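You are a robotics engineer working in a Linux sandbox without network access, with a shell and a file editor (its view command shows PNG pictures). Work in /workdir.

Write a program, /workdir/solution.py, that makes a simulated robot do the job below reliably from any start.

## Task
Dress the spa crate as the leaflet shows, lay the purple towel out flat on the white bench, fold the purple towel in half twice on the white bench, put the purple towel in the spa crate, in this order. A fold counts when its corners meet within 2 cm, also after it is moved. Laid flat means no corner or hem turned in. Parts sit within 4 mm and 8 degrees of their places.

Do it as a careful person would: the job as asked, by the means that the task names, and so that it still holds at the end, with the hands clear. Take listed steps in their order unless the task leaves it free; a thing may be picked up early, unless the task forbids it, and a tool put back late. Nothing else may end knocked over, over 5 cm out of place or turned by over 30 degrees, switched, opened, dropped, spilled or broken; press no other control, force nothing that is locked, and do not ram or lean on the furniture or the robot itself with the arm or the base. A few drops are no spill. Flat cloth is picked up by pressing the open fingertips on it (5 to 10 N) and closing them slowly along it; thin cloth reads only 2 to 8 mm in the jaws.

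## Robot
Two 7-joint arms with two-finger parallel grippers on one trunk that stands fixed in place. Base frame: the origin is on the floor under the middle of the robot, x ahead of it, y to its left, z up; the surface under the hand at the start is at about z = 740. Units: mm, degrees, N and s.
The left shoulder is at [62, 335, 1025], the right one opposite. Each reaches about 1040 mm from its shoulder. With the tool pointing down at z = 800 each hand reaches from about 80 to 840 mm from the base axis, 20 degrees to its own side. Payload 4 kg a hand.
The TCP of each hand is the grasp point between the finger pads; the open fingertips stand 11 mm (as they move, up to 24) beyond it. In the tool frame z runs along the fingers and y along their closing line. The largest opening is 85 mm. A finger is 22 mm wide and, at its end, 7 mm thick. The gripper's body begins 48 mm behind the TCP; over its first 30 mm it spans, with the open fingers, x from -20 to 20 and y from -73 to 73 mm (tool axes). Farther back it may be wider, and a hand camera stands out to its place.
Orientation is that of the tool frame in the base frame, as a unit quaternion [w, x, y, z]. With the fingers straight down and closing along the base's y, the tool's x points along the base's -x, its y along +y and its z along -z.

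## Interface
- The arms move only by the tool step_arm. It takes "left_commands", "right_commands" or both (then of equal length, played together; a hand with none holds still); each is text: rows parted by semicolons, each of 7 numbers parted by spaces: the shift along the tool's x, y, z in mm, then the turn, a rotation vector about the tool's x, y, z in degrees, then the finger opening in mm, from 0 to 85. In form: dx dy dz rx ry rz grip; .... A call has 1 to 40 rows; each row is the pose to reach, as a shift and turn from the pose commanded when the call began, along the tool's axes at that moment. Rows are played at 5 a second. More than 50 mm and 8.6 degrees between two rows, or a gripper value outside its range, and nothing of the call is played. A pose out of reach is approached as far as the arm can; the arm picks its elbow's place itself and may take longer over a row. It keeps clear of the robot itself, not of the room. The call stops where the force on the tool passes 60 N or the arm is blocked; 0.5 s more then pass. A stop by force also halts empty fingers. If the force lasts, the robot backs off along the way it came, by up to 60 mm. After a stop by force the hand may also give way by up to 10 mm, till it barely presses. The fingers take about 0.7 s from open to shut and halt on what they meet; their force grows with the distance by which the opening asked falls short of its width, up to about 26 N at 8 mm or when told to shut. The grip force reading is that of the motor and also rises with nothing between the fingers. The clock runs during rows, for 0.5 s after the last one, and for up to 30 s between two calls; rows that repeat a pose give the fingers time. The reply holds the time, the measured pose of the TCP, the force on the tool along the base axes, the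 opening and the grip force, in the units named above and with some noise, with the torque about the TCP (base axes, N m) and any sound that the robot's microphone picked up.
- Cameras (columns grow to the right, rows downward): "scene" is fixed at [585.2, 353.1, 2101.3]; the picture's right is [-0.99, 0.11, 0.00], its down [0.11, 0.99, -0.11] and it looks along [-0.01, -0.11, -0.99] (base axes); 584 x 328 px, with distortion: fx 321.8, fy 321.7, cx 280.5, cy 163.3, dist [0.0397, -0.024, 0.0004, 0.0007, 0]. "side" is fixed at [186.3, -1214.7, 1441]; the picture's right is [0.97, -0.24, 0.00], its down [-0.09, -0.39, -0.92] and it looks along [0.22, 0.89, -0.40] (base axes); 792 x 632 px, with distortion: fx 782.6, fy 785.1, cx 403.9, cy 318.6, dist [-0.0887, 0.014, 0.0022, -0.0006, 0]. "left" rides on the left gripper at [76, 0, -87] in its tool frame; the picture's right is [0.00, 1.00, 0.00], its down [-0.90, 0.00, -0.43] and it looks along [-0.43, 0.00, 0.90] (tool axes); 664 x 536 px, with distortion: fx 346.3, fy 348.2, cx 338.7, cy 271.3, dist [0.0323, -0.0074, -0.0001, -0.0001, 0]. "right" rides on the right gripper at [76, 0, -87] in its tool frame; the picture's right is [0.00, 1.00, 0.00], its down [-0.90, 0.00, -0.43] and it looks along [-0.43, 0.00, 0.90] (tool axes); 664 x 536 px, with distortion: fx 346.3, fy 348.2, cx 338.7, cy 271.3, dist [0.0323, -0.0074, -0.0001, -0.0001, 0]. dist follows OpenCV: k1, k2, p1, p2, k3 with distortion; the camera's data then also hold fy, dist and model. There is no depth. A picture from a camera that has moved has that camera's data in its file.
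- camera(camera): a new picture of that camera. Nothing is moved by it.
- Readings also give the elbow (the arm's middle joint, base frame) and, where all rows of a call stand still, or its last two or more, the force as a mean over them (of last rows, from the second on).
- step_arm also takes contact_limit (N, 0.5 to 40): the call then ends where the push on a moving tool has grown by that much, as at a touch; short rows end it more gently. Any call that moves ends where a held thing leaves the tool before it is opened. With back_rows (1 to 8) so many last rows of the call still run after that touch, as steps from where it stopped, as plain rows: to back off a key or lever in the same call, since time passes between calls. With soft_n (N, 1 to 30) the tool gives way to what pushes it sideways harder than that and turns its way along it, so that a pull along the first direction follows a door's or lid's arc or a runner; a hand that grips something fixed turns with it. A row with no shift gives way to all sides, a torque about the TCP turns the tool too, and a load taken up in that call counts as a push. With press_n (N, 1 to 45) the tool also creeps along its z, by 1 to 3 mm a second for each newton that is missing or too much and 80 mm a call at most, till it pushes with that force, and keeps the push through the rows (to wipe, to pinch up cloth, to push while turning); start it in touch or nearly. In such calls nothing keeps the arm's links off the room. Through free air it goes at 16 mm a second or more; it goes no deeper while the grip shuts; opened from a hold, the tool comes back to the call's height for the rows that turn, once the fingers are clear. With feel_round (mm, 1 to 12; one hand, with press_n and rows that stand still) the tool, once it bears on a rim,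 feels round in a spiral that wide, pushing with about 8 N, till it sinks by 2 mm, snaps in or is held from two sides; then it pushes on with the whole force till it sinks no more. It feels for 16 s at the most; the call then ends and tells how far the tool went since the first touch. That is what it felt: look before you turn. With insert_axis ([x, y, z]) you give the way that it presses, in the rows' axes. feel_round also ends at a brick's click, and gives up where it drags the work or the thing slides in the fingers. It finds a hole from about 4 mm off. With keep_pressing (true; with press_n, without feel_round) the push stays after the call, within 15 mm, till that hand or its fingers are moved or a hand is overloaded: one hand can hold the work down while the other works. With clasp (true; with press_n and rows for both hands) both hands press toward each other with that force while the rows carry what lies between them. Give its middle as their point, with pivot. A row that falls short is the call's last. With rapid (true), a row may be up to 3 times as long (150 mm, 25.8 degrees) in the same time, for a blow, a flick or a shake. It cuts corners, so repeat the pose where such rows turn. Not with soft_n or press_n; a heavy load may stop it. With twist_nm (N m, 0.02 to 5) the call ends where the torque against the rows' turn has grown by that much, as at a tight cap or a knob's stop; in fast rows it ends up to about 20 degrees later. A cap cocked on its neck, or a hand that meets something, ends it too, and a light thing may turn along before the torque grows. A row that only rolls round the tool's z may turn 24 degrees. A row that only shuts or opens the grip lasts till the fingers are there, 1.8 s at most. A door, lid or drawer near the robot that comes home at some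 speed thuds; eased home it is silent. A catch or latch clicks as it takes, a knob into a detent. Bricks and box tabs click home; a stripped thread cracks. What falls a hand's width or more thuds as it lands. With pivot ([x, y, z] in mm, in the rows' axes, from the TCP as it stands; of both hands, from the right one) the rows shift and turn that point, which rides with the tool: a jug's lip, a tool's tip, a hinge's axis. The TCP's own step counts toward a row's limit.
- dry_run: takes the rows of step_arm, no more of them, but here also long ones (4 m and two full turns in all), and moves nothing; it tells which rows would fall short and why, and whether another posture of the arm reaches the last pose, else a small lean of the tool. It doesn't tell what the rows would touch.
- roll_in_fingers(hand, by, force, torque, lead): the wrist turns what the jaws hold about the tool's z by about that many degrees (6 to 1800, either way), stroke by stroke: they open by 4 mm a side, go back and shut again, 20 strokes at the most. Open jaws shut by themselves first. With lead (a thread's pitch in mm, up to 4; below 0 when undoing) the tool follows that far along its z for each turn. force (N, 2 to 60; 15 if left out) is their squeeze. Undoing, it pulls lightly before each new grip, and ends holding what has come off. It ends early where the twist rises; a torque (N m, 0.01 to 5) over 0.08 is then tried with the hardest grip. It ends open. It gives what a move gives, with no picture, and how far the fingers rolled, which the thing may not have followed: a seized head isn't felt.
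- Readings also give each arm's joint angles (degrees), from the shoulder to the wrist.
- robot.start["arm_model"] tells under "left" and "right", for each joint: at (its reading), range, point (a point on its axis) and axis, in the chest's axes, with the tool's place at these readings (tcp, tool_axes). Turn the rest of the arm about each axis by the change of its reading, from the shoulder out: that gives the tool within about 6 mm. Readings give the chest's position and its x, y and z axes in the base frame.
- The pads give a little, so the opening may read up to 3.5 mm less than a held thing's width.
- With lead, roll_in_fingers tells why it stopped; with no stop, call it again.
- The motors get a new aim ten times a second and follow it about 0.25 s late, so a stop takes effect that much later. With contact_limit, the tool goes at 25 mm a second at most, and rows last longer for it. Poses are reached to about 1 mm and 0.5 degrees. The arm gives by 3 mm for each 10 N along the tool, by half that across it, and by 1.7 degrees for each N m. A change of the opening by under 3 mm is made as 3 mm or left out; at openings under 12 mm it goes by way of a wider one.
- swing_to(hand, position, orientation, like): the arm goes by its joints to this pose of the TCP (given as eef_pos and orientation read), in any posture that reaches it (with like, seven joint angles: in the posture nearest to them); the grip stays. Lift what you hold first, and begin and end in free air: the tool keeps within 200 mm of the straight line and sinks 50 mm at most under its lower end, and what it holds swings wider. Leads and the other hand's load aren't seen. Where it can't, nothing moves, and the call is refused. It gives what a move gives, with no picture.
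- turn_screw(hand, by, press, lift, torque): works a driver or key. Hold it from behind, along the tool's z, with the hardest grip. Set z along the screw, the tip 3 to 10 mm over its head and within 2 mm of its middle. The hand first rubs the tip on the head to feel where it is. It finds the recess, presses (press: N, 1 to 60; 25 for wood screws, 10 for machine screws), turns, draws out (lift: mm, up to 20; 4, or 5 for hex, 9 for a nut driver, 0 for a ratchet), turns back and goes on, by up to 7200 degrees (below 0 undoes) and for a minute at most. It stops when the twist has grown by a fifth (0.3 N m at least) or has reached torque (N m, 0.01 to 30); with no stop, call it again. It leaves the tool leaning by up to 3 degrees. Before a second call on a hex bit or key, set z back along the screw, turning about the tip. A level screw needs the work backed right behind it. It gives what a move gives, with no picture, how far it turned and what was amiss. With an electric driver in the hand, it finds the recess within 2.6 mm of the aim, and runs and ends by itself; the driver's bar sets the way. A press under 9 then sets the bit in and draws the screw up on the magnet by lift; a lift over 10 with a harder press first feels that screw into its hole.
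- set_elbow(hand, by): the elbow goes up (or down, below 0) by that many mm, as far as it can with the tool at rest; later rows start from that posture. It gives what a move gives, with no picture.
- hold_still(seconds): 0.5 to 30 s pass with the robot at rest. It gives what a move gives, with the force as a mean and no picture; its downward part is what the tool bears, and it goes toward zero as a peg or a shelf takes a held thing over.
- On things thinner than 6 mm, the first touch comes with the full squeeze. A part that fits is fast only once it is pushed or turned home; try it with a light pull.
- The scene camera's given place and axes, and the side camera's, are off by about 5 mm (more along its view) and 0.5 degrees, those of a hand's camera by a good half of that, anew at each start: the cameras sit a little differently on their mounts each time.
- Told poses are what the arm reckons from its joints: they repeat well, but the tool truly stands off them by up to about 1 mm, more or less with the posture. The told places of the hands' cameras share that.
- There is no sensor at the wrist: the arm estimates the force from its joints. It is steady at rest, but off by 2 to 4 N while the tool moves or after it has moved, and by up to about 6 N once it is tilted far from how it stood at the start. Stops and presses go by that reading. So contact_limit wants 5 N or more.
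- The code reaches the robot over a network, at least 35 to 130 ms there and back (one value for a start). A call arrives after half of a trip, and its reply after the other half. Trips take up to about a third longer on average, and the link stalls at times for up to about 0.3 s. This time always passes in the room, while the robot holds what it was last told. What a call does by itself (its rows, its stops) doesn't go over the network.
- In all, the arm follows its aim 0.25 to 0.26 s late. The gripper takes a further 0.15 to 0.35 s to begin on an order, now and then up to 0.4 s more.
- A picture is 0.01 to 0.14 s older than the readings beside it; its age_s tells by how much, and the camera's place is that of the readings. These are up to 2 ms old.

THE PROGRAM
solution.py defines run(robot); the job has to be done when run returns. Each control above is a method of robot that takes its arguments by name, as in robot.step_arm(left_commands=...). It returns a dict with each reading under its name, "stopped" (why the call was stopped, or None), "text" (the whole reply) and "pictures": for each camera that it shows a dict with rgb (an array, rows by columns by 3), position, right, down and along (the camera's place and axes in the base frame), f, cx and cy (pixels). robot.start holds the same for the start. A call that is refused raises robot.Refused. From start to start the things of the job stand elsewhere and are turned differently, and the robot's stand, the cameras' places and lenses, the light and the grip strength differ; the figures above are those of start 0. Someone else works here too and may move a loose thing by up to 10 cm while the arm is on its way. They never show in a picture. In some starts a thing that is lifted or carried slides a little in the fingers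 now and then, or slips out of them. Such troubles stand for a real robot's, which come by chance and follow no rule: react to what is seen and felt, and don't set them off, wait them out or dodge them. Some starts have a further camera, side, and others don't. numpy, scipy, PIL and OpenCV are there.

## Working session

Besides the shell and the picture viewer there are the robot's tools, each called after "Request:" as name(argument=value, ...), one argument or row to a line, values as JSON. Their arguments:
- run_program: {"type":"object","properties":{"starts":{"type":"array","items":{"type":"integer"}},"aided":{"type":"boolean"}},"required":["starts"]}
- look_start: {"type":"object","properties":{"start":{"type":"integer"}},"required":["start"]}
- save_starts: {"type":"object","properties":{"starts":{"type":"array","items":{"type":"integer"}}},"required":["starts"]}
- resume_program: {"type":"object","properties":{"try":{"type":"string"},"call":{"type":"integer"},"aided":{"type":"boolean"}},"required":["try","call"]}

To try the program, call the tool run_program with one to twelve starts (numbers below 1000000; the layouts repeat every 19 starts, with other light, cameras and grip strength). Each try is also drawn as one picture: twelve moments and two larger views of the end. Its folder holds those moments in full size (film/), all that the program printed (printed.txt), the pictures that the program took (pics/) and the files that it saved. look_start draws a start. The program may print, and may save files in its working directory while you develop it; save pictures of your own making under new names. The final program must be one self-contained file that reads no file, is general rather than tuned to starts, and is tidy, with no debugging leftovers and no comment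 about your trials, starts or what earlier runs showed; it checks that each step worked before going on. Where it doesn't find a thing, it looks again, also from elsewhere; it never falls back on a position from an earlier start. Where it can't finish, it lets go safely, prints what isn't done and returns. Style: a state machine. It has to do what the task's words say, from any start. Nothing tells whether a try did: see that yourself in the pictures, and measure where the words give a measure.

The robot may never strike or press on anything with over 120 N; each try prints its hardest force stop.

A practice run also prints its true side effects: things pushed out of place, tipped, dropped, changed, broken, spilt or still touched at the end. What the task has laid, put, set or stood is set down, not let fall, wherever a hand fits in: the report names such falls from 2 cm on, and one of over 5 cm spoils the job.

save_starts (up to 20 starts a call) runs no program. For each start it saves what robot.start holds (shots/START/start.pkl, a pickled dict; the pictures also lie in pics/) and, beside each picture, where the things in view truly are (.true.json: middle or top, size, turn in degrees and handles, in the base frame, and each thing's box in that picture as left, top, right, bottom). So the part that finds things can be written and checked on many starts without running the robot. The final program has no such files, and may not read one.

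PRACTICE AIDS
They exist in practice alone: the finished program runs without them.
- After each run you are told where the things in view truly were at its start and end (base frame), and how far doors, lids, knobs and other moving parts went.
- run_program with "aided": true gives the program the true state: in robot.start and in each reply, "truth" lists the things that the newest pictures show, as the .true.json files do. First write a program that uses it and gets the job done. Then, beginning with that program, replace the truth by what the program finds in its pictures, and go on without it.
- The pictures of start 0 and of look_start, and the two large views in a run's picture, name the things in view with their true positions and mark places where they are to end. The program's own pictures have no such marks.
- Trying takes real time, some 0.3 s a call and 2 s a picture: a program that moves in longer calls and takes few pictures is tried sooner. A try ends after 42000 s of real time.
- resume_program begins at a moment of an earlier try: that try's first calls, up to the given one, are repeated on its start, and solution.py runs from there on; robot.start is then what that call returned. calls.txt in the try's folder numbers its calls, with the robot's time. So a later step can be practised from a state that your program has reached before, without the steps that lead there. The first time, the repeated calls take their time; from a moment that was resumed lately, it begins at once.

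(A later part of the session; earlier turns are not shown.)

Request:
run_program(
  starts=[214,215,216,217,218,219,220,222,224,225,226,228],
  aided=true,
)

```text
start 214: the program ran to its end; ended at 595 s after 273 calls; force stops 0; side effects: none; picture: runs/032_start214/film.png
truly, at the start (base frame, mm): spa crate middle [538.0, 99.0, 758.0], turned -170.0 degrees; citrus lotion bottle middle [817.0, -119.0, 795.0], turned -86.0 degrees; bath salts jar middle [506.0, -303.0, 774.0], turned -117.0 degrees; guest soap middle [748.0, -212.0, 753.0], turned 119.0 degrees; red votive candle middle [599.0, -242.0, 773.0], turned 50.0 degrees; yellow clip bow middle [410.0, -170.0, 753.0], turned -28.0 degrees; purple towel middle [524.0, 422.0, 761.0], its own corners [[434.0, 363.0, 745.0], [543.0, 347.0, 746.0], [653.0, 344.0, 746.0], [454.0, 388.0, 809.0]], 27% lying open; white bench top [588.0, 190.0, 740.0], turned -90.0 degrees; spa crate top [508.0, 93.0, 745.0], turned -170.0 degrees; spa crate leaflet middle [842.0, 230.0, 873.0], turned -88.0 degrees; spa goods board middle [574.0, -174.0, 753.0], turned -90.0 degrees
truly, at the end (base frame, mm): spa crate middle [538.0, 99.0, 758.0], turned -170.0 degrees; citrus lotion bottle middle [817.0, -119.0, 795.0], turned -86.0 degrees; bath salts jar middle [506.0, -303.0, 774.0], turned -117.0 degrees; guest soap middle [748.0, -212.0, 753.0], turned 119.0 degrees; red votive candle middle [599.0, -242.0, 773.0], turned 50.0 degrees; yellow clip bow middle [410.0, -170.0, 753.0], turned -28.0 degrees; purple towel middle [407.0, 533.0, 746.0], its own corners [[463.0, 677.0, 743.0], [448.0, 767.0, 743.0], [558.0, 366.0, 745.0], [300.0, 306.0, 754.0]], 68% lying open; white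 bench top [588.0, 190.0, 740.0], turned -90.0 degrees; spa crate top [508.0, 93.0, 745.0], turned -170.0 degrees; tulle frill middle [339.0, -638.0, 971.0]; fern gift bag back handle middle [317.0, -650.0, 1009.0], turned -90.0 degrees; fern gift bag front handle middle [271.0, -655.0, 1003.0], turned -88.0 degrees; tulle frill middle [337.0, -670.0, 975.0]; fern gift bow middle [253.0, -659.0, 986.0], turned -88.0 degrees; lilac gift bag back handle middle [545.0, -727.0, 1002.0], turned -91.0 degrees; peony gift bag back handle middle [472.0, -755.0, 1022.0], turned -92.0 degrees

start 215: the program ran to its end; ended at 533 s after 245 calls; force stops 0; side effects: none; picture: runs/032_start215/film.png
truly, at the start (base frame, mm): spa crate middle [567.0, 71.0, 758.0], turned 86.0 degrees; citrus lotion bottle middle [577.0, -232.0, 803.0], turned 145.0 degrees; bath salts jar middle [707.0, -215.0, 782.0], turned -74.0 degrees; guest soap middle [717.0, -339.0, 774.0], turned 52.0 degrees; red votive candle middle [496.0, -279.0, 765.0], turned -77.0 degrees; yellow clip bow middle [828.0, -115.0, 753.0], turned 54.0 degrees; purple towel middle [601.0, 453.0, 761.0], its own corners [[499.0, 402.0, 745.0], [607.0, 373.0, 747.0], [726.0, 360.0, 747.0], [523.0, 429.0, 789.0]], 28% lying open; white bench top [588.0, 190.0, 740.0], turned -90.0 degrees; spa crate top [570.0, 102.0, 745.0], turned 86.0 degrees; spa goods board middle [662.0, -163.0, 753.0], turned -87.0 degrees
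truly, at the end (base frame, mm): spa crate middle [567.0, 71.0, 758.0], turned 86.0 degrees; citrus lotion bottle middle [577.0, -232.0, 803.0], turned 145.0 degrees; bath salts jar middle [707.0, -215.0, 782.0], turned -74.0 degrees; guest soap middle [717.0, -339.0, 774.0], turned 52.0 degrees; red votive candle middle [496.0, -279.0, 765.0], turned -77.0 degrees; yellow clip bow middle [828.0, -115.0, 753.0], turned 54.0 degrees; purple towel middle [402.0, 467.0, 758.0], its own corners [[549.0, 586.0, 743.0], [446.0, 386.0, 747.0], [450.0, 428.0, 767.0], [435.0, 483.0, 743.0]], 30% lying open; white bench top [588.0, 190.0, 740.0], turned -90.0 degrees; spa crate top [570.0, 102.0, 745.0], turned 86.0 degrees; tulle frill middle [339.0, -638.0, 971.0]; fern gift bag back handle middle [317.0, -650.0, 1009.0], turned -90.0 degrees; fern gift bag front handle middle [271.0, -655.0, 1003.0], turned -88.0 degrees; bottle cap middle [294.0, -616.0, 914.0], turned -83.0 degrees; tulle frill middle [337.0, -670.0, 975.0]; fern gift bow middle [253.0, -659.0, 986.0], turned -88.0 degrees; lilac gift bag back handle middle [545.0, -727.0, 1002.0], turned -91.0 degrees

start 216: the program ran to its end; ended at 568 s after 255 calls; force stops 0; side effects: none; picture: runs/032_start216/film.png
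truly, at the start (base frame, mm): spa crate middle [532.0, 115.0, 758.0], turned 174.0 degrees; citrus lotion bottle middle [837.0, -261.0, 795.0], turned 25.0 degrees; bath salts jar middle [485.0, -171.0, 782.0], turned 45.0 degrees; guest soap middle [596.0, -172.0, 782.0], turned 60.0 degrees; red votive candle middle [521.0, -319.0, 760.0], turned 6.0 degrees; yellow clip bow middle [399.0, -246.0, 757.0], turned -130.0 degrees; purple towel middle [641.0, 438.0, 761.0], its own corners [[529.0, 401.0, 746.0], [618.0, 361.0, 745.0], [731.0, 317.0, 744.0], [563.0, 440.0, 800.0]], 27% lying open; white bench top [588.0, 190.0, 740.0], turned -90.0 degrees; spa crate top [501.0, 118.0, 745.0], turned 174.0 degrees; spa goods board middle [541.0, -202.0, 753.0], turned -84.0 degrees; spa crate leaflet middle [872.0, 327.0, 873.0], turned -95.0 degrees
truly, at the end (base frame, mm): spa crate middle [532.0, 115.0, 758.0], turned 174.0 degrees; citrus lotion bottle middle [837.0, -261.0, 795.0], turned 25.0 degrees; bath salts jar middle [485.0, -171.0, 782.0], turned 45.0 degrees; guest soap middle [596.0, -172.0, 782.0], turned 60.0 degrees; red votive candle middle [521.0, -319.0, 760.0], turned 6.0 degrees; yellow clip bow middle [399.0, -246.0, 757.0], turned -130.0 degrees; purple towel middle [318.0, 550.0, 755.0], its own corners [[247.0, 339.0, 744.0], [249.0, 382.0, 743.0], [321.0, 640.0, 743.0], [380.0, 633.0, 743.0]], 30% lying open; white bench top [588.0, 190.0, 740.0], turned -90.0 degrees; spa crate top [501.0, 118.0, 745.0], turned 174.0 degrees; tulle frill middle [339.0, -638.0, 971.0]; fern gift bag back handle middle [317.0, -650.0, 1009.0], turned -90.0 degrees; fern gift bag front handle middle [271.0, -655.0, 1003.0], turned -88.0 degrees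; tulle frill middle [337.0, -670.0, 975.0]; fern gift bow middle [253.0, -659.0, 986.0], turned -88.0 degrees; peony gift bag back handle middle [472.0, -755.0, 1022.0], turned -92.0 degrees; lilac gift bag front handle middle [510.0, -736.0, 997.0], turned -89.0 degrees

start 217: the program ran to its end; ended at 579 s after 262 calls; force stops 0; side effects: none; picture: runs/032_start217/film.png
truly, at the start (base frame, mm): spa crate middle [499.0, 97.0, 758.0], turned -168.0 degrees; citrus lotion bottle middle [772.0, -220.0, 795.0], turned -117.0 degrees; bath salts jar middle [371.0, -160.0, 774.0], turned -128.0 degrees; guest soap middle [643.0, -95.0, 774.0], turned -12.0 degrees; red votive candle middle [587.0, -321.0, 760.0], turned -7.0 degrees; yellow clip bow middle [669.0, -173.0, 761.0], turned 85.0 degrees; purple towel middle [621.0, 445.0, 760.0], its own corners [[511.0, 452.0, 743.0], [581.0, 376.0, 747.0], [682.0, 303.0, 743.0], [550.0, 483.0, 803.0]], 26% lying open; white bench top [588.0, 190.0, 740.0], turned -90.0 degrees; spa crate top [469.0, 91.0, 745.0], turned -168.0 degrees; spa goods board middle [583.0, -204.0, 753.0], turned -99.0 degrees; spa crate leaflet middle [852.0, 106.0, 873.0], turned -93.0 degrees
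truly, at the end (base frame, mm): spa crate middle [499.0, 97.0, 758.0], turned -168.0 degrees; citrus lotion bottle middle [772.0, -220.0, 795.0], turned -117.0 degrees; bath salts jar middle [371.0, -160.0, 774.0], turned -128.0 degrees; guest soap middle [643.0, -95.0, 774.0], turned -12.0 degrees; red votive candle middle [587.0, -321.0, 760.0], turned -7.0 degrees; yellow clip bow middle [669.0, -173.0, 761.0], turned 85.0 degrees; purple towel middle [357.0, 525.0, 746.0], its own corners [[304.0, 278.0, 744.0], [458.0, 404.0, 743.0], [306.0, 772.0, 743.0], [527.0, 616.0, 748.0]], 62% lying open; white bench top [588.0, 190.0, 740.0], turned -90.0 degrees; spa crate top [469.0, 91.0, 745.0], turned -168.0 degrees; tulle frill middle [339.0, -638.0, 971.0]; fern gift bag back handle middle [317.0, -650.0, 1009.0], turned -90.0 degrees; fern gift bag front handle middle [271.0, -655.0, 1003.0], turned -88.0 degrees; tulle frill middle [337.0, -670.0, 975.0]; fern gift bow middle [253.0, -659.0, 986.0], turned -88.0 degrees; shower gel bottle middle [294.0, -616.0, 837.0], turned -83.0 degrees; fern gift bag middle [285.0, -649.0, 861.0]

start 218: the program ran to its end; ended at 506 s after 210 calls; force stops 0; side effects: none; picture: runs/032_start218/film.png
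truly, at the start (base frame, mm): spa crate middle [583.0, 104.0, 758.0], turned -162.0 degrees; citrus lotion bottle middle [582.0, -335.0, 795.0], turned 45.0 degrees; bath salts jar middle [307.0, -133.0, 774.0], turned 136.0 degrees; guest soap middle [487.0, -143.0, 782.0], turned 59.0 degrees; red votive candle middle [796.0, -135.0, 765.0], turned 148.0 degrees; yellow clip bow middle [658.0, -160.0, 761.0], turned -77.0 degrees; purple towel middle [612.0, 439.0, 762.0], its own corners [[518.0, 379.0, 745.0], [625.0, 362.0, 745.0], [746.0, 364.0, 743.0], [544.0, 397.0, 800.0]], 26% lying open; white bench top [588.0, 190.0, 740.0], turned -90.0 degrees; spa crate top [554.0, 95.0, 745.0], turned -162.0 degrees; spa goods board middle [588.0, -163.0, 753.0], turned -91.0 degrees
truly, at the end (base frame, mm): spa crate middle [583.0, 104.0, 758.0], turned -162.0 degrees; citrus lotion bottle middle [582.0, -335.0, 795.0], turned 45.0 degrees; bath salts jar middle [307.0, -133.0, 774.0], turned 136.0 degrees; guest soap middle [487.0, -143.0, 782.0], turned 59.0 degrees; red votive candle middle [796.0, -135.0, 765.0], turned 148.0 degrees; yellow clip bow middle [658.0, -160.0, 761.0], turned -77.0 degrees; purple towel middle [324.0, 473.0, 751.0], its own corners [[330.0, 260.0, 743.0], [334.0, 285.0, 753.0], [378.0, 618.0, 744.0], [301.0, 549.0, 787.0]], 46% lying open; white bench top [588.0, 190.0, 740.0], turned -90.0 degrees; spa crate top [554.0, 95.0, 745.0], turned -162.0 degrees; tulle frill middle [339.0, -638.0, 971.0]; fern gift bag back handle middle [317.0, -650.0, 1009.0], turned -90.0 degrees; fern gift bag front handle middle [271.0, -655.0, 1003.0], turned -88.0 degrees; bottle cap middle [294.0, -616.0, 914.0], turned -83.0 degrees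; tulle frill middle [337.0, -670.0, 975.0]; fern gift bow middle [253.0, -659.0, 986.0], turned -88.0 degrees; lilac gift bag back handle middle [545.0, -727.0, 1002.0], turned -91.0 degrees

start 219: the program ran to its end; ended at 552 s after 237 calls; force stops 0; side effects: none; picture: runs/032_start219/film.png
truly, at the start (base frame, mm): spa crate middle [634.0, 65.0, 758.0], turned 102.0 degrees; citrus lotion bottle middle [414.0, -167.0, 795.0], turned 102.0 degrees; bath salts jar middle [584.0, -155.0, 782.0], turned -16.0 degrees; guest soap middle [489.0, -275.0, 774.0], turned 145.0 degrees; red votive candle middle [805.0, -183.0, 765.0], turned 175.0 degrees; yellow clip bow middle [671.0, -267.0, 758.0], turned 91.0 degrees; purple towel middle [620.0, 432.0, 762.0], its own corners [[528.0, 359.0, 746.0], [640.0, 361.0, 745.0], [761.0, 371.0, 746.0], [538.0, 406.0, 779.0]], 28% lying open; white bench top [588.0, 190.0, 740.0], turned -90.0 degrees; spa crate top [627.0, 95.0, 745.0], turned 102.0 degrees; spa goods board middle [583.0, -180.0, 753.0], turned -90.0 degrees
truly, at the end (base frame, mm): spa crate middle [634.0, 65.0, 758.0], turned 102.0 degrees; citrus lotion bottle middle [414.0, -167.0, 795.0], turned 102.0 degrees; bath salts jar middle [584.0, -155.0, 782.0], turned -16.0 degrees; guest soap middle [489.0, -275.0, 774.0], turned 145.0 degrees; red votive candle middle [805.0, -183.0, 765.0], turned 175.0 degrees; yellow clip bow middle [671.0, -267.0, 758.0], turned 91.0 degrees; purple towel middle [384.0, 465.0, 745.0], its own corners [[299.0, 689.0, 751.0], [567.0, 626.0, 744.0], [395.0, 381.0, 743.0], [227.0, 285.0, 744.0]], 84% lying open; white bench top [588.0, 190.0, 740.0], turned -90.0 degrees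; spa crate top [627.0, 95.0, 745.0], turned 102.0 degrees; tulle frill middle [339.0, -638.0, 971.0]; fern gift bag back handle middle [317.0, -650.0, 1009.0], turned -90.0 degrees; fern gift bag front handle middle [271.0, -655.0, 1003.0], turned -88.0 degrees; tulle frill middle [337.0, -670.0, 975.0]; fern gift bow middle [253.0, -659.0, 986.0], turned -88.0 degrees; peony gift bag back handle middle [472.0, -755.0, 1022.0], turned -92.0 degrees; lilac gift bag front handle middle [510.0, -736.0, 997.0], turned -89.0 degrees

start 220: the program ran to its end; ended at 585 s after 260 calls; force stops 0; side effects: none; picture: runs/032_start220/film.png
truly, at the start (base frame, mm): spa crate middle [596.0, 105.0, 758.0], turned -180.0 degrees; citrus lotion bottle middle [809.0, -254.0, 795.0], turned -109.0 degrees; bath salts jar middle [656.0, -223.0, 782.0], turned -93.0 degrees; guest soap middle [506.0, -350.0, 774.0], turned 148.0 degrees; red votive candle middle [557.0, -244.0, 773.0], turned -154.0 degrees; yellow clip bow middle [588.0, -139.0, 761.0], turned -178.0 degrees; purple towel middle [640.0, 449.0, 762.0], its own corners [[521.0, 425.0, 746.0], [608.0, 371.0, 747.0], [756.0, 327.0, 747.0], [558.0, 468.0, 798.0]], 26% lying open; white bench top [588.0, 190.0, 740.0], turned -90.0 degrees; spa crate top [566.0, 105.0, 745.0], turned -180.0 degrees; spa goods board middle [578.0, -179.0, 753.0], turned -93.0 degrees; spa crate leaflet middle [876.0, 78.0, 873.0], turned -97.0 degrees
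truly, at the end (base frame, mm): spa crate middle [596.0, 105.0, 758.0], turned -180.0 degrees; citrus lotion bottle middle [809.0, -254.0, 795.0], turned -109.0 degrees; bath salts jar middle [656.0, -223.0, 782.0], turned -93.0 degrees; guest soap middle [506.0, -350.0, 774.0], turned 148.0 degrees; red votive candle middle [557.0, -244.0, 773.0], turned -154.0 degrees; yellow clip bow middle [588.0, -139.0, 761.0], turned -178.0 degrees; purple towel middle [378.0, 522.0, 748.0], its own corners [[461.0, 642.0, 755.0], [452.0, 653.0, 749.0], [270.0, 304.0, 743.0], [527.0, 389.0, 743.0]], 56% lying open; white bench top [588.0, 190.0, 740.0], turned -90.0 degrees; spa crate top [566.0, 105.0, 745.0], turned -180.0 degrees; tulle frill middle [339.0, -638.0, 971.0]; fern gift bag back handle middle [317.0, -650.0, 1009.0], turned -90.0 degrees; fern gift bag front handle middle [271.0, -655.0, 1003.0], turned -88.0 degrees; bottle cap middle [294.0, -616.0, 914.0], turned -83.0 degrees; tulle frill middle [337.0, -670.0, 975.0]; fern gift bow middle [253.0, -659.0, 986.0], turned -88.0 degrees; lilac gift bag back handle middle [545.0, -727.0, 1002.0], turned -91.0 degrees

start 222: the program ran to its end; ended at 556 s after 239 calls; force stops 0; side effects: none; picture: runs/032_start222/film.png
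truly, at the start (base frame, mm): spa crate middle [438.0, 106.0, 758.0], turned 150.0 degrees; citrus lotion bottle middle [676.0, -143.0, 803.0], turned -93.0 degrees; bath salts jar middle [780.0, -297.0, 774.0], turned -167.0 degrees; guest soap middle [430.0, -221.0, 774.0], turned -79.0 degrees; red votive candle middle [583.0, -347.0, 765.0], turned -174.0 degrees; yellow clip bow middle [789.0, -156.0, 753.0], turned -46.0 degrees; purple towel middle [622.0, 454.0, 762.0], its own corners [[538.0, 374.0, 746.0], [651.0, 383.0, 744.0], [772.0, 407.0, 747.0], [551.0, 434.0, 776.0]], 28% lying open; white bench top [588.0, 190.0, 740.0], turned -90.0 degrees; spa crate top [412.0, 122.0, 745.0], turned 150.0 degrees; tulle frill middle [339.0, -638.0, 971.0]; tulle frill middle [338.0, -669.0, 975.0]; fern gift bag back handle middle [317.0, -650.0, 1009.0], turned -90.0 degrees; peony gift bag back handle middle [472.0, -755.0, 1022.0], turned -92.0 degrees; lilac gift bag back handle middle [545.0, -727.0, 1002.0], turned -91.0 degrees; lilac gift bag front handle middle [510.0, -736.0, 997.0], turned -89.0 degrees; lilac gift bow middle [492.0, -754.0, 1000.0], turned -89.0 degrees
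truly, at the end (base frame, mm): spa crate middle [438.0, 106.0, 758.0], turned 150.0 degrees; citrus lotion bottle middle [676.0, -143.0, 803.0], turned -93.0 degrees; bath salts jar middle [780.0, -297.0, 774.0], turned -167.0 degrees; guest soap middle [430.0, -221.0, 774.0], turned -79.0 degrees; red votive candle middle [583.0, -347.0, 765.0], turned -174.0 degrees; yellow clip bow middle [789.0, -156.0, 753.0], turned -46.0 degrees; purple towel middle [389.0, 443.0, 756.0], its own corners [[417.0, 456.0, 744.0], [418.0, 477.0, 743.0], [523.0, 508.0, 744.0], [507.0, 397.0, 743.0]], 31% lying open; white bench top [588.0, 190.0, 740.0], turned -90.0 degrees; spa crate top [412.0, 122.0, 745.0], turned 150.0 degrees; tulle frill middle [339.0, -638.0, 971.0]; fern gift bag back handle middle [317.0, -650.0, 1009.0], turned -90.0 degrees; fern gift bag front handle middle [271.0, -655.0, 1003.0], turned -88.0 degrees; bottle cap middle [294.0, -616.0, 914.0], turned -83.0 degrees; tulle frill middle [338.0, -669.0, 975.0]; fern gift bow middle [253.0, -659.0, 986.0], turned -88.0 degrees; lilac gift bag back handle middle [545.0, -727.0, 1002.0], turned -91.0 degrees

start 224: the program ran to its end; ended at 576 s after 250 calls; force stops 0; side effects: none; picture: runs/032_start224/film.png
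truly, at the start (base frame, mm): spa crate middle [540.0, 124.0, 758.0], turned 170.0 degrees; citrus lotion bottle middle [709.0, -228.0, 803.0], turned 46.0 degrees; bath salts jar middle [508.0, -293.0, 774.0], turned -170.0 degrees; guest soap middle [589.0, -115.0, 782.0], turned -39.0 degrees; red votive candle middle [671.0, -59.0, 760.0], turned -178.0 degrees; yellow clip bow middle [497.0, -109.0, 761.0], turned 1.0 degrees; purple towel middle [601.0, 403.0, 761.0], its own corners [[495.0, 362.0, 745.0], [597.0, 324.0, 745.0], [706.0, 294.0, 748.0], [519.0, 389.0, 801.0]], 28% lying open; white bench top [588.0, 190.0, 740.0], turned -90.0 degrees; spa crate top [510.0, 130.0, 745.0], turned 170.0 degrees; spa goods board middle [601.0, -163.0, 753.0], turned -93.0 degrees; spa crate leaflet middle [865.0, 202.0, 873.0], turned -80.0 degrees
truly, at the end (base frame, mm): spa crate middle [540.0, 124.0, 758.0], turned 170.0 degrees; citrus lotion bottle middle [709.0, -228.0, 803.0], turned 46.0 degrees; bath salts jar middle [508.0, -293.0, 774.0], turned -170.0 degrees; guest soap middle [589.0, -115.0, 782.0], turned -39.0 degrees; red votive candle middle [671.0, -59.0, 760.0], turned -178.0 degrees; yellow clip bow middle [497.0, -109.0, 761.0], turned 1.0 degrees; purple towel middle [500.0, 514.0, 744.0], its own corners [[574.0, 283.0, 745.0], [403.0, 378.0, 784.0], [400.0, 734.0, 743.0], [669.0, 687.0, 743.0]], 93% lying open; white bench top [588.0, 190.0, 740.0], turned -90.0 degrees; spa crate top [510.0, 130.0, 745.0], turned 170.0 degrees; tulle frill middle [339.0, -638.0, 971.0]; fern gift bag back handle middle [317.0, -650.0, 1009.0], turned -90.0 degrees; fern gift bag front handle middle [271.0, -655.0, 1003.0], turned -88.0 degrees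; bottle cap middle [294.0, -616.0, 914.0], turned -83.0 degrees; tulle frill middle [337.0, -670.0, 975.0]; fern gift bow middle [253.0, -659.0, 986.0], turned -88.0 degrees; lilac gift bag back handle middle [545.0, -727.0, 1002.0], turned -91.0 degrees

start 225: the program ran to its end; ended at 577 s after 255 calls; force stops 0; side effects: none; picture: runs/032_start225/film.png
truly, at the start (base frame, mm): spa crate middle [513.0, 129.0, 758.0], turned 161.0 degrees; citrus lotion bottle middle [585.0, -118.0, 803.0], turned -71.0 degrees; bath salts jar middle [752.0, -187.0, 774.0], turned 8.0 degrees; guest soap middle [834.0, -186.0, 774.0], turned -156.0 degrees; red votive candle middle [554.0, -280.0, 765.0], turned -4.0 degrees; yellow clip bow middle [409.0, -201.0, 760.0], turned -81.0 degrees; purple towel middle [552.0, 429.0, 760.0], its own corners [[442.0, 392.0, 745.0], [537.0, 350.0, 744.0], [675.0, 315.0, 749.0], [462.0, 440.0, 803.0]], 30% lying open; white bench top [588.0, 190.0, 740.0], turned -90.0 degrees; spa crate top [485.0, 139.0, 745.0], turned 161.0 degrees; spa goods board middle [519.0, -147.0, 753.0], turned -77.0 degrees
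truly, at the end (base frame, mm): spa crate middle [513.0, 129.0, 758.0], turned 161.0 degrees; citrus lotion bottle middle [585.0, -118.0, 803.0], turned -71.0 degrees; bath salts jar middle [752.0, -187.0, 774.0], turned 8.0 degrees; guest soap middle [834.0, -186.0, 774.0], turned -156.0 degrees; red votive candle middle [554.0, -280.0, 765.0], turned -4.0 degrees; yellow clip bow middle [409.0, -201.0, 760.0], turned -81.0 degrees; purple towel middle [462.0, 456.0, 760.0], its own corners [[584.0, 383.0, 743.0], [524.0, 445.0, 743.0], [383.0, 418.0, 753.0], [392.0, 442.0, 743.0]], 27% lying open; white bench top [588.0, 190.0, 740.0], turned -90.0 degrees; spa crate top [485.0, 139.0, 745.0], turned 161.0 degrees; tulle frill middle [339.0, -638.0, 971.0]; fern gift bag back handle middle [317.0, -650.0, 1009.0], turned -90.0 degrees; fern gift bag front handle middle [271.0, -655.0, 1003.0], turned -88.0 degrees; bottle cap middle [294.0, -616.0, 914.0], turned -83.0 degrees; tulle frill middle [338.0, -669.0, 975.0]; fern gift bow middle [253.0, -659.0, 986.0], turned -88.0 degrees; lilac gift bag back handle middle [545.0, -727.0, 1002.0], turned -91.0 degrees

start 226: the program ran to its end; ended at 587 s after 252 calls; force stops 0; side effects: none; picture: runs/032_start226/film.png
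truly, at the start (base frame, mm): spa crate middle [592.0, 72.0, 758.0], turned 89.0 degrees; citrus lotion bottle middle [807.0, -184.0, 795.0], turned 47.0 degrees; bath salts jar middle [726.0, -138.0, 774.0], turned -45.0 degrees; guest soap middle [579.0, -128.0, 782.0], turned 123.0 degrees; red votive candle middle [706.0, -337.0, 765.0], turned 149.0 degrees; yellow clip bow middle [377.0, -81.0, 758.0], turned 6.0 degrees; purple towel middle [591.0, 449.0, 761.0], its own corners [[490.0, 392.0, 745.0], [599.0, 368.0, 745.0], [707.0, 364.0, 747.0], [517.0, 434.0, 781.0]], 28% lying open; white bench top [588.0, 190.0, 740.0], turned -90.0 degrees; spa crate top [593.0, 102.0, 745.0], turned 89.0 degrees; tulle frill middle [339.0, -638.0, 971.0]; tulle frill middle [338.0, -669.0, 975.0]; fern gift bag back handle middle [317.0, -650.0, 1009.0], turned -90.0 degrees; lilac gift bag front handle middle [510.0, -736.0, 997.0], turned -89.0 degrees; lilac gift bag back handle middle [545.0, -727.0, 1002.0], turned -91.0 degrees; peony gift bag back handle middle [472.0, -755.0, 1022.0], turned -92.0 degrees; lilac gift bow middle [492.0, -754.0, 1000.0], turned -89.0 degrees
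truly, at the end (base frame, mm): spa crate middle [592.0, 72.0, 758.0], turned 89.0 degrees; citrus lotion bottle middle [807.0, -184.0, 795.0], turned 47.0 degrees; bath salts jar middle [726.0, -138.0, 774.0], turned -45.0 degrees; guest soap middle [579.0, -128.0, 782.0], turned 123.0 degrees; red votive candle middle [706.0, -337.0, 765.0], turned 149.0 degrees; yellow clip bow middle [377.0, -81.0, 758.0], turned 6.0 degrees; purple towel middle [377.0, 464.0, 747.0], its own corners [[549.0, 494.0, 743.0], [364.0, 698.0, 747.0], [503.0, 378.0, 745.0], [259.0, 246.0, 743.0]], 61% lying open; white bench top [588.0, 190.0, 740.0], turned -90.0 degrees; spa crate top [593.0, 102.0, 745.0], turned 89.0 degrees; tulle frill middle [339.0, -638.0, 971.0]; fern gift bag back handle middle [317.0, -650.0, 1009.0], turned -90.0 degrees; fern gift bag front handle middle [271.0, -655.0, 1003.0], turned -88.0 degrees; bottle cap middle [294.0, -616.0, 914.0], turned -83.0 degrees; tulle frill middle [338.0, -669.0, 975.0]; fern gift bow middle [253.0, -659.0, 986.0], turned -88.0 degrees; lilac gift bag back handle middle [545.0, -727.0, 1002.0], turned -91.0 degrees

start 228: the program ran to its end; ended at 634 s after 274 calls; force stops 0; side effects: none; picture: runs/032_start228/film.png
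truly, at the start (base frame, mm): spa crate middle [465.0, 143.0, 758.0], turned 110.0 degrees; citrus lotion bottle middle [389.0, -158.0, 795.0], turned -134.0 degrees; bath salts jar middle [537.0, -316.0, 774.0], turned -156.0 degrees; guest soap middle [604.0, -182.0, 782.0], turned -92.0 degrees; red votive candle middle [814.0, -5.0, 765.0], turned 92.0 degrees; yellow clip bow middle [713.0, -162.0, 761.0], turned 162.0 degrees; purple towel middle [573.0, 425.0, 761.0], its own corners [[469.0, 380.0, 745.0], [573.0, 347.0, 745.0], [685.0, 325.0, 746.0], [488.0, 408.0, 794.0]], 28% lying open; white bench top [588.0, 190.0, 740.0], turned -90.0 degrees; spa crate top [455.0, 171.0, 745.0], turned 110.0 degrees; spa goods board middle [635.0, -180.0, 753.0], turned -94.0 degrees
truly, at the end (base frame, mm): spa crate middle [465.0, 143.0, 758.0], turned 110.0 degrees; citrus lotion bottle middle [389.0, -158.0, 795.0], turned -134.0 degrees; bath salts jar middle [537.0, -316.0, 774.0], turned -156.0 degrees; guest soap middle [604.0, -182.0, 782.0], turned -92.0 degrees; red votive candle middle [814.0, -5.0, 765.0], turned 92.0 degrees; yellow clip bow middle [713.0, -162.0, 761.0], turned 162.0 degrees; purple towel middle [408.0, 163.0, 761.0], its own corners [[319.0, 213.0, 752.0], [318.0, 190.0, 748.0], [317.0, 213.0, 786.0], [313.0, 201.0, 756.0]], 22% lying open; white bench top [588.0, 190.0, 740.0], turned -90.0 degrees; spa crate top [455.0, 171.0, 745.0], turned 110.0 degrees; tulle frill middle [339.0, -638.0, 971.0]; fern gift bag back handle middle [317.0, -650.0, 1009.0], turned -90.0 degrees; fern gift bag front handle middle [271.0, -655.0, 1003.0], turned -88.0 degrees; bottle cap middle [294.0, -616.0, 914.0], turned -83.0 degrees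; tulle frill middle [338.0, -669.0, 975.0]; fern gift bow middle [253.0, -659.0, 986.0], turned -88.0 degrees; lilac gift bag back handle middle [545.0, -727.0, 1002.0], turned -91.0 degrees
```

```bash
cd /workdir; for s in 214 215 216 217 218 219 220 222 224 225 226 228; do echo -n "$s: "; grep -E "^(hang|catch|lay_out|spread|fold_|lay_again|start_over|stow|square|check|fetch|ACC|  LOST|END|Trace)" runs/032_start$s/log.txt | awk '{ if ($1=="LOST") printf "LOST "; else if ($1=="END") printf "END %s",$3; else {sub("t=","",$3); printf "%s:%s ", substr($1,1,7),$3}}'; echo; done; grep -h -E "swivel|still" runs/032_start*/log.txt | awk '{print $1,$2,$3}' | sort | uniq -c | sort -k3 -n | tr '\n' ';'
```

```text
214: hang:79 catch:95 lay_out:115 spread:145 spread:192 fold_le:236 lay_aga:272 lay_aga:298 fold_ac:327 stow:356 square_:395 check_s:410 ACCEPTE: fetch:424 hang:454 LOST hang:489 catch:524 lay_out:564 END real=3958
215: hang:80 catch:98 lay_out:134 spread:161 spread:215 fold_le:256 lay_aga:294 lay_aga:323 fold_ac:347 stow:375 square_:410 check_s:425 ACCEPTE: fetch:436 hang:466 catch:493 LOST END real=3685
216: hang:80 catch:98 lay_out:130 spread:165 fold_le:216 lay_aga:257 lay_aga:278 lay_aga:297 lay_aga:326 fold_ac:354 stow:384 square_:420 check_s:436 ACCEPTE: fetch:450 hang:481 catch:497 lay_out:532 END real=3955
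217: hang:78 catch:95 lay_out:124 spread:152 spread:204 fold_le:249 lay_aga:281 fold_ac:314 stow:344 square_:381 check_s:396 ACCEPTE: fetch:408 hang:438 LOST hang:479 catch:520 lay_out:550 END real=3846
218: hang:80 catch:98 lay_out:131 spread:160 fold_le:209 lay_aga:253 fold_ac:286 stow:315 square_:354 check_s:368 ACCEPTE: fetch:382 hang:412 catch:448 lay_out:473 END real=3578
219: hang:80 catch:99 lay_out:115 spread:143 spread:190 fold_le:231 lay_aga:270 lay_aga:283 fold_ac:304 stow:331 square_:369 check_s:385 fetch:394 hang:425 catch:442 lay_out:475 spread:508 END real=3583
220: hang:78 LOST hang:96 catch:113 lay_out:138 hang:170 catch:194 lay_out:212 spread:242 fold_le:295 lay_aga:339 fold_ac:364 stow:393 square_:428 check_s:443 ACCEPTE: fetch:455 hang:486 catch:510 lay_out:554 END real=4032
222: hang:85 catch:104 lay_out:175 spread:206 spread:254 fold_le:294 lay_aga:328 lay_aga:353 fold_ac:376 stow:407 square_:443 check_s:458 fetch:463 hang:497 catch:515 LOST END real=3751
224: hang:79 catch:97 lay_out:130 spread:157 fold_le:208 lay_aga:257 lay_aga:282 fold_ac:311 stow:340 square_:377 check_s:400 ACCEPTE: fetch:413 hang:442 catch:457 lay_out:487 spread:524 END real=3694
225: hang:79 catch:96 lay_out:123 spread:154 fold_le:198 lay_aga:238 lay_aga:263 fold_ac:285 stow:314 square_:348 check_s:370 ACCEPTE: fetch:384 hang:413 catch:446 LOST END real=3791
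226: hang:79 catch:97 lay_out:125 spread:152 spread:198 spread:245 fold_le:290 lay_aga:338 lay_aga:361 fold_ac:385 stow:413 square_:449 check_s:465 ACCEPTE: fetch:481 hang:515 catch:539 lay_out:558 END real=3971
228: hang:82 catch:100 lay_out:168 spread:202 spread:248 hang:248 catch:271 lay_out:290 spread:318 spread:366 fold_le:415 lay_aga:453 lay_aga:473 lay_aga:494 lay_aga:512 fold_ac:535 stow:564 square_:600 check_s:617 ACCEPTE: END real=4007
      2 swivel -24.0 -45.0;      1 still -21.0 ;      1 swivel -21.0 15.0;      2 swivel -21.0 12.0;      1 swivel -18.0 15.0;      1 swivel -18.0 3.0;      1 swivel -15.0 -12.0;      1 swivel -15.0 0.0;      1 swivel -15.0 3.0;      1 swivel -15.0 6.0;      1 swivel -12.0 12.0;      1 swivel -12.0 18.0;      1 swivel -9.0 0.0;      1 swivel -9.0 18.0;      1 swivel -6.0 15.0;      1 swivel -6.0 18.0;      1 swivel -6.0 3.0;      1 swivel -3.0 -3.0;      1 swivel 0.0 18.0;      1 swivel 3.0 0.0;      1 swivel 3.0 18.0;      2 swivel 3.0 12.0;      2 swivel 3.0 15.0;      1 swivel 6.0 9.0;      1 swivel 9.0 -42.0;      1 swivel 9.0 12.0;      1 swivel 9.0 15.0;      1 swivel 9.0 21.0;      1 swivel 9.0 6.0;      1 swivel 9.0 69.0;      1 swivel 12.0 -3.0;      1 swivel 12.0 3.0;      1 swivel 15.0 -30.0;      1 swivel 15.0 15.0;      1 swivel 15.0 3.0;      1 swivel 15.0 9.0;      1 swivel 18.0 -42.0;      1 swivel 18.0 15.0;      1 swivel 18.0 18.0;      2 swivel 18.0 -30.0;      1 swivel 24.0 12.0;
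```

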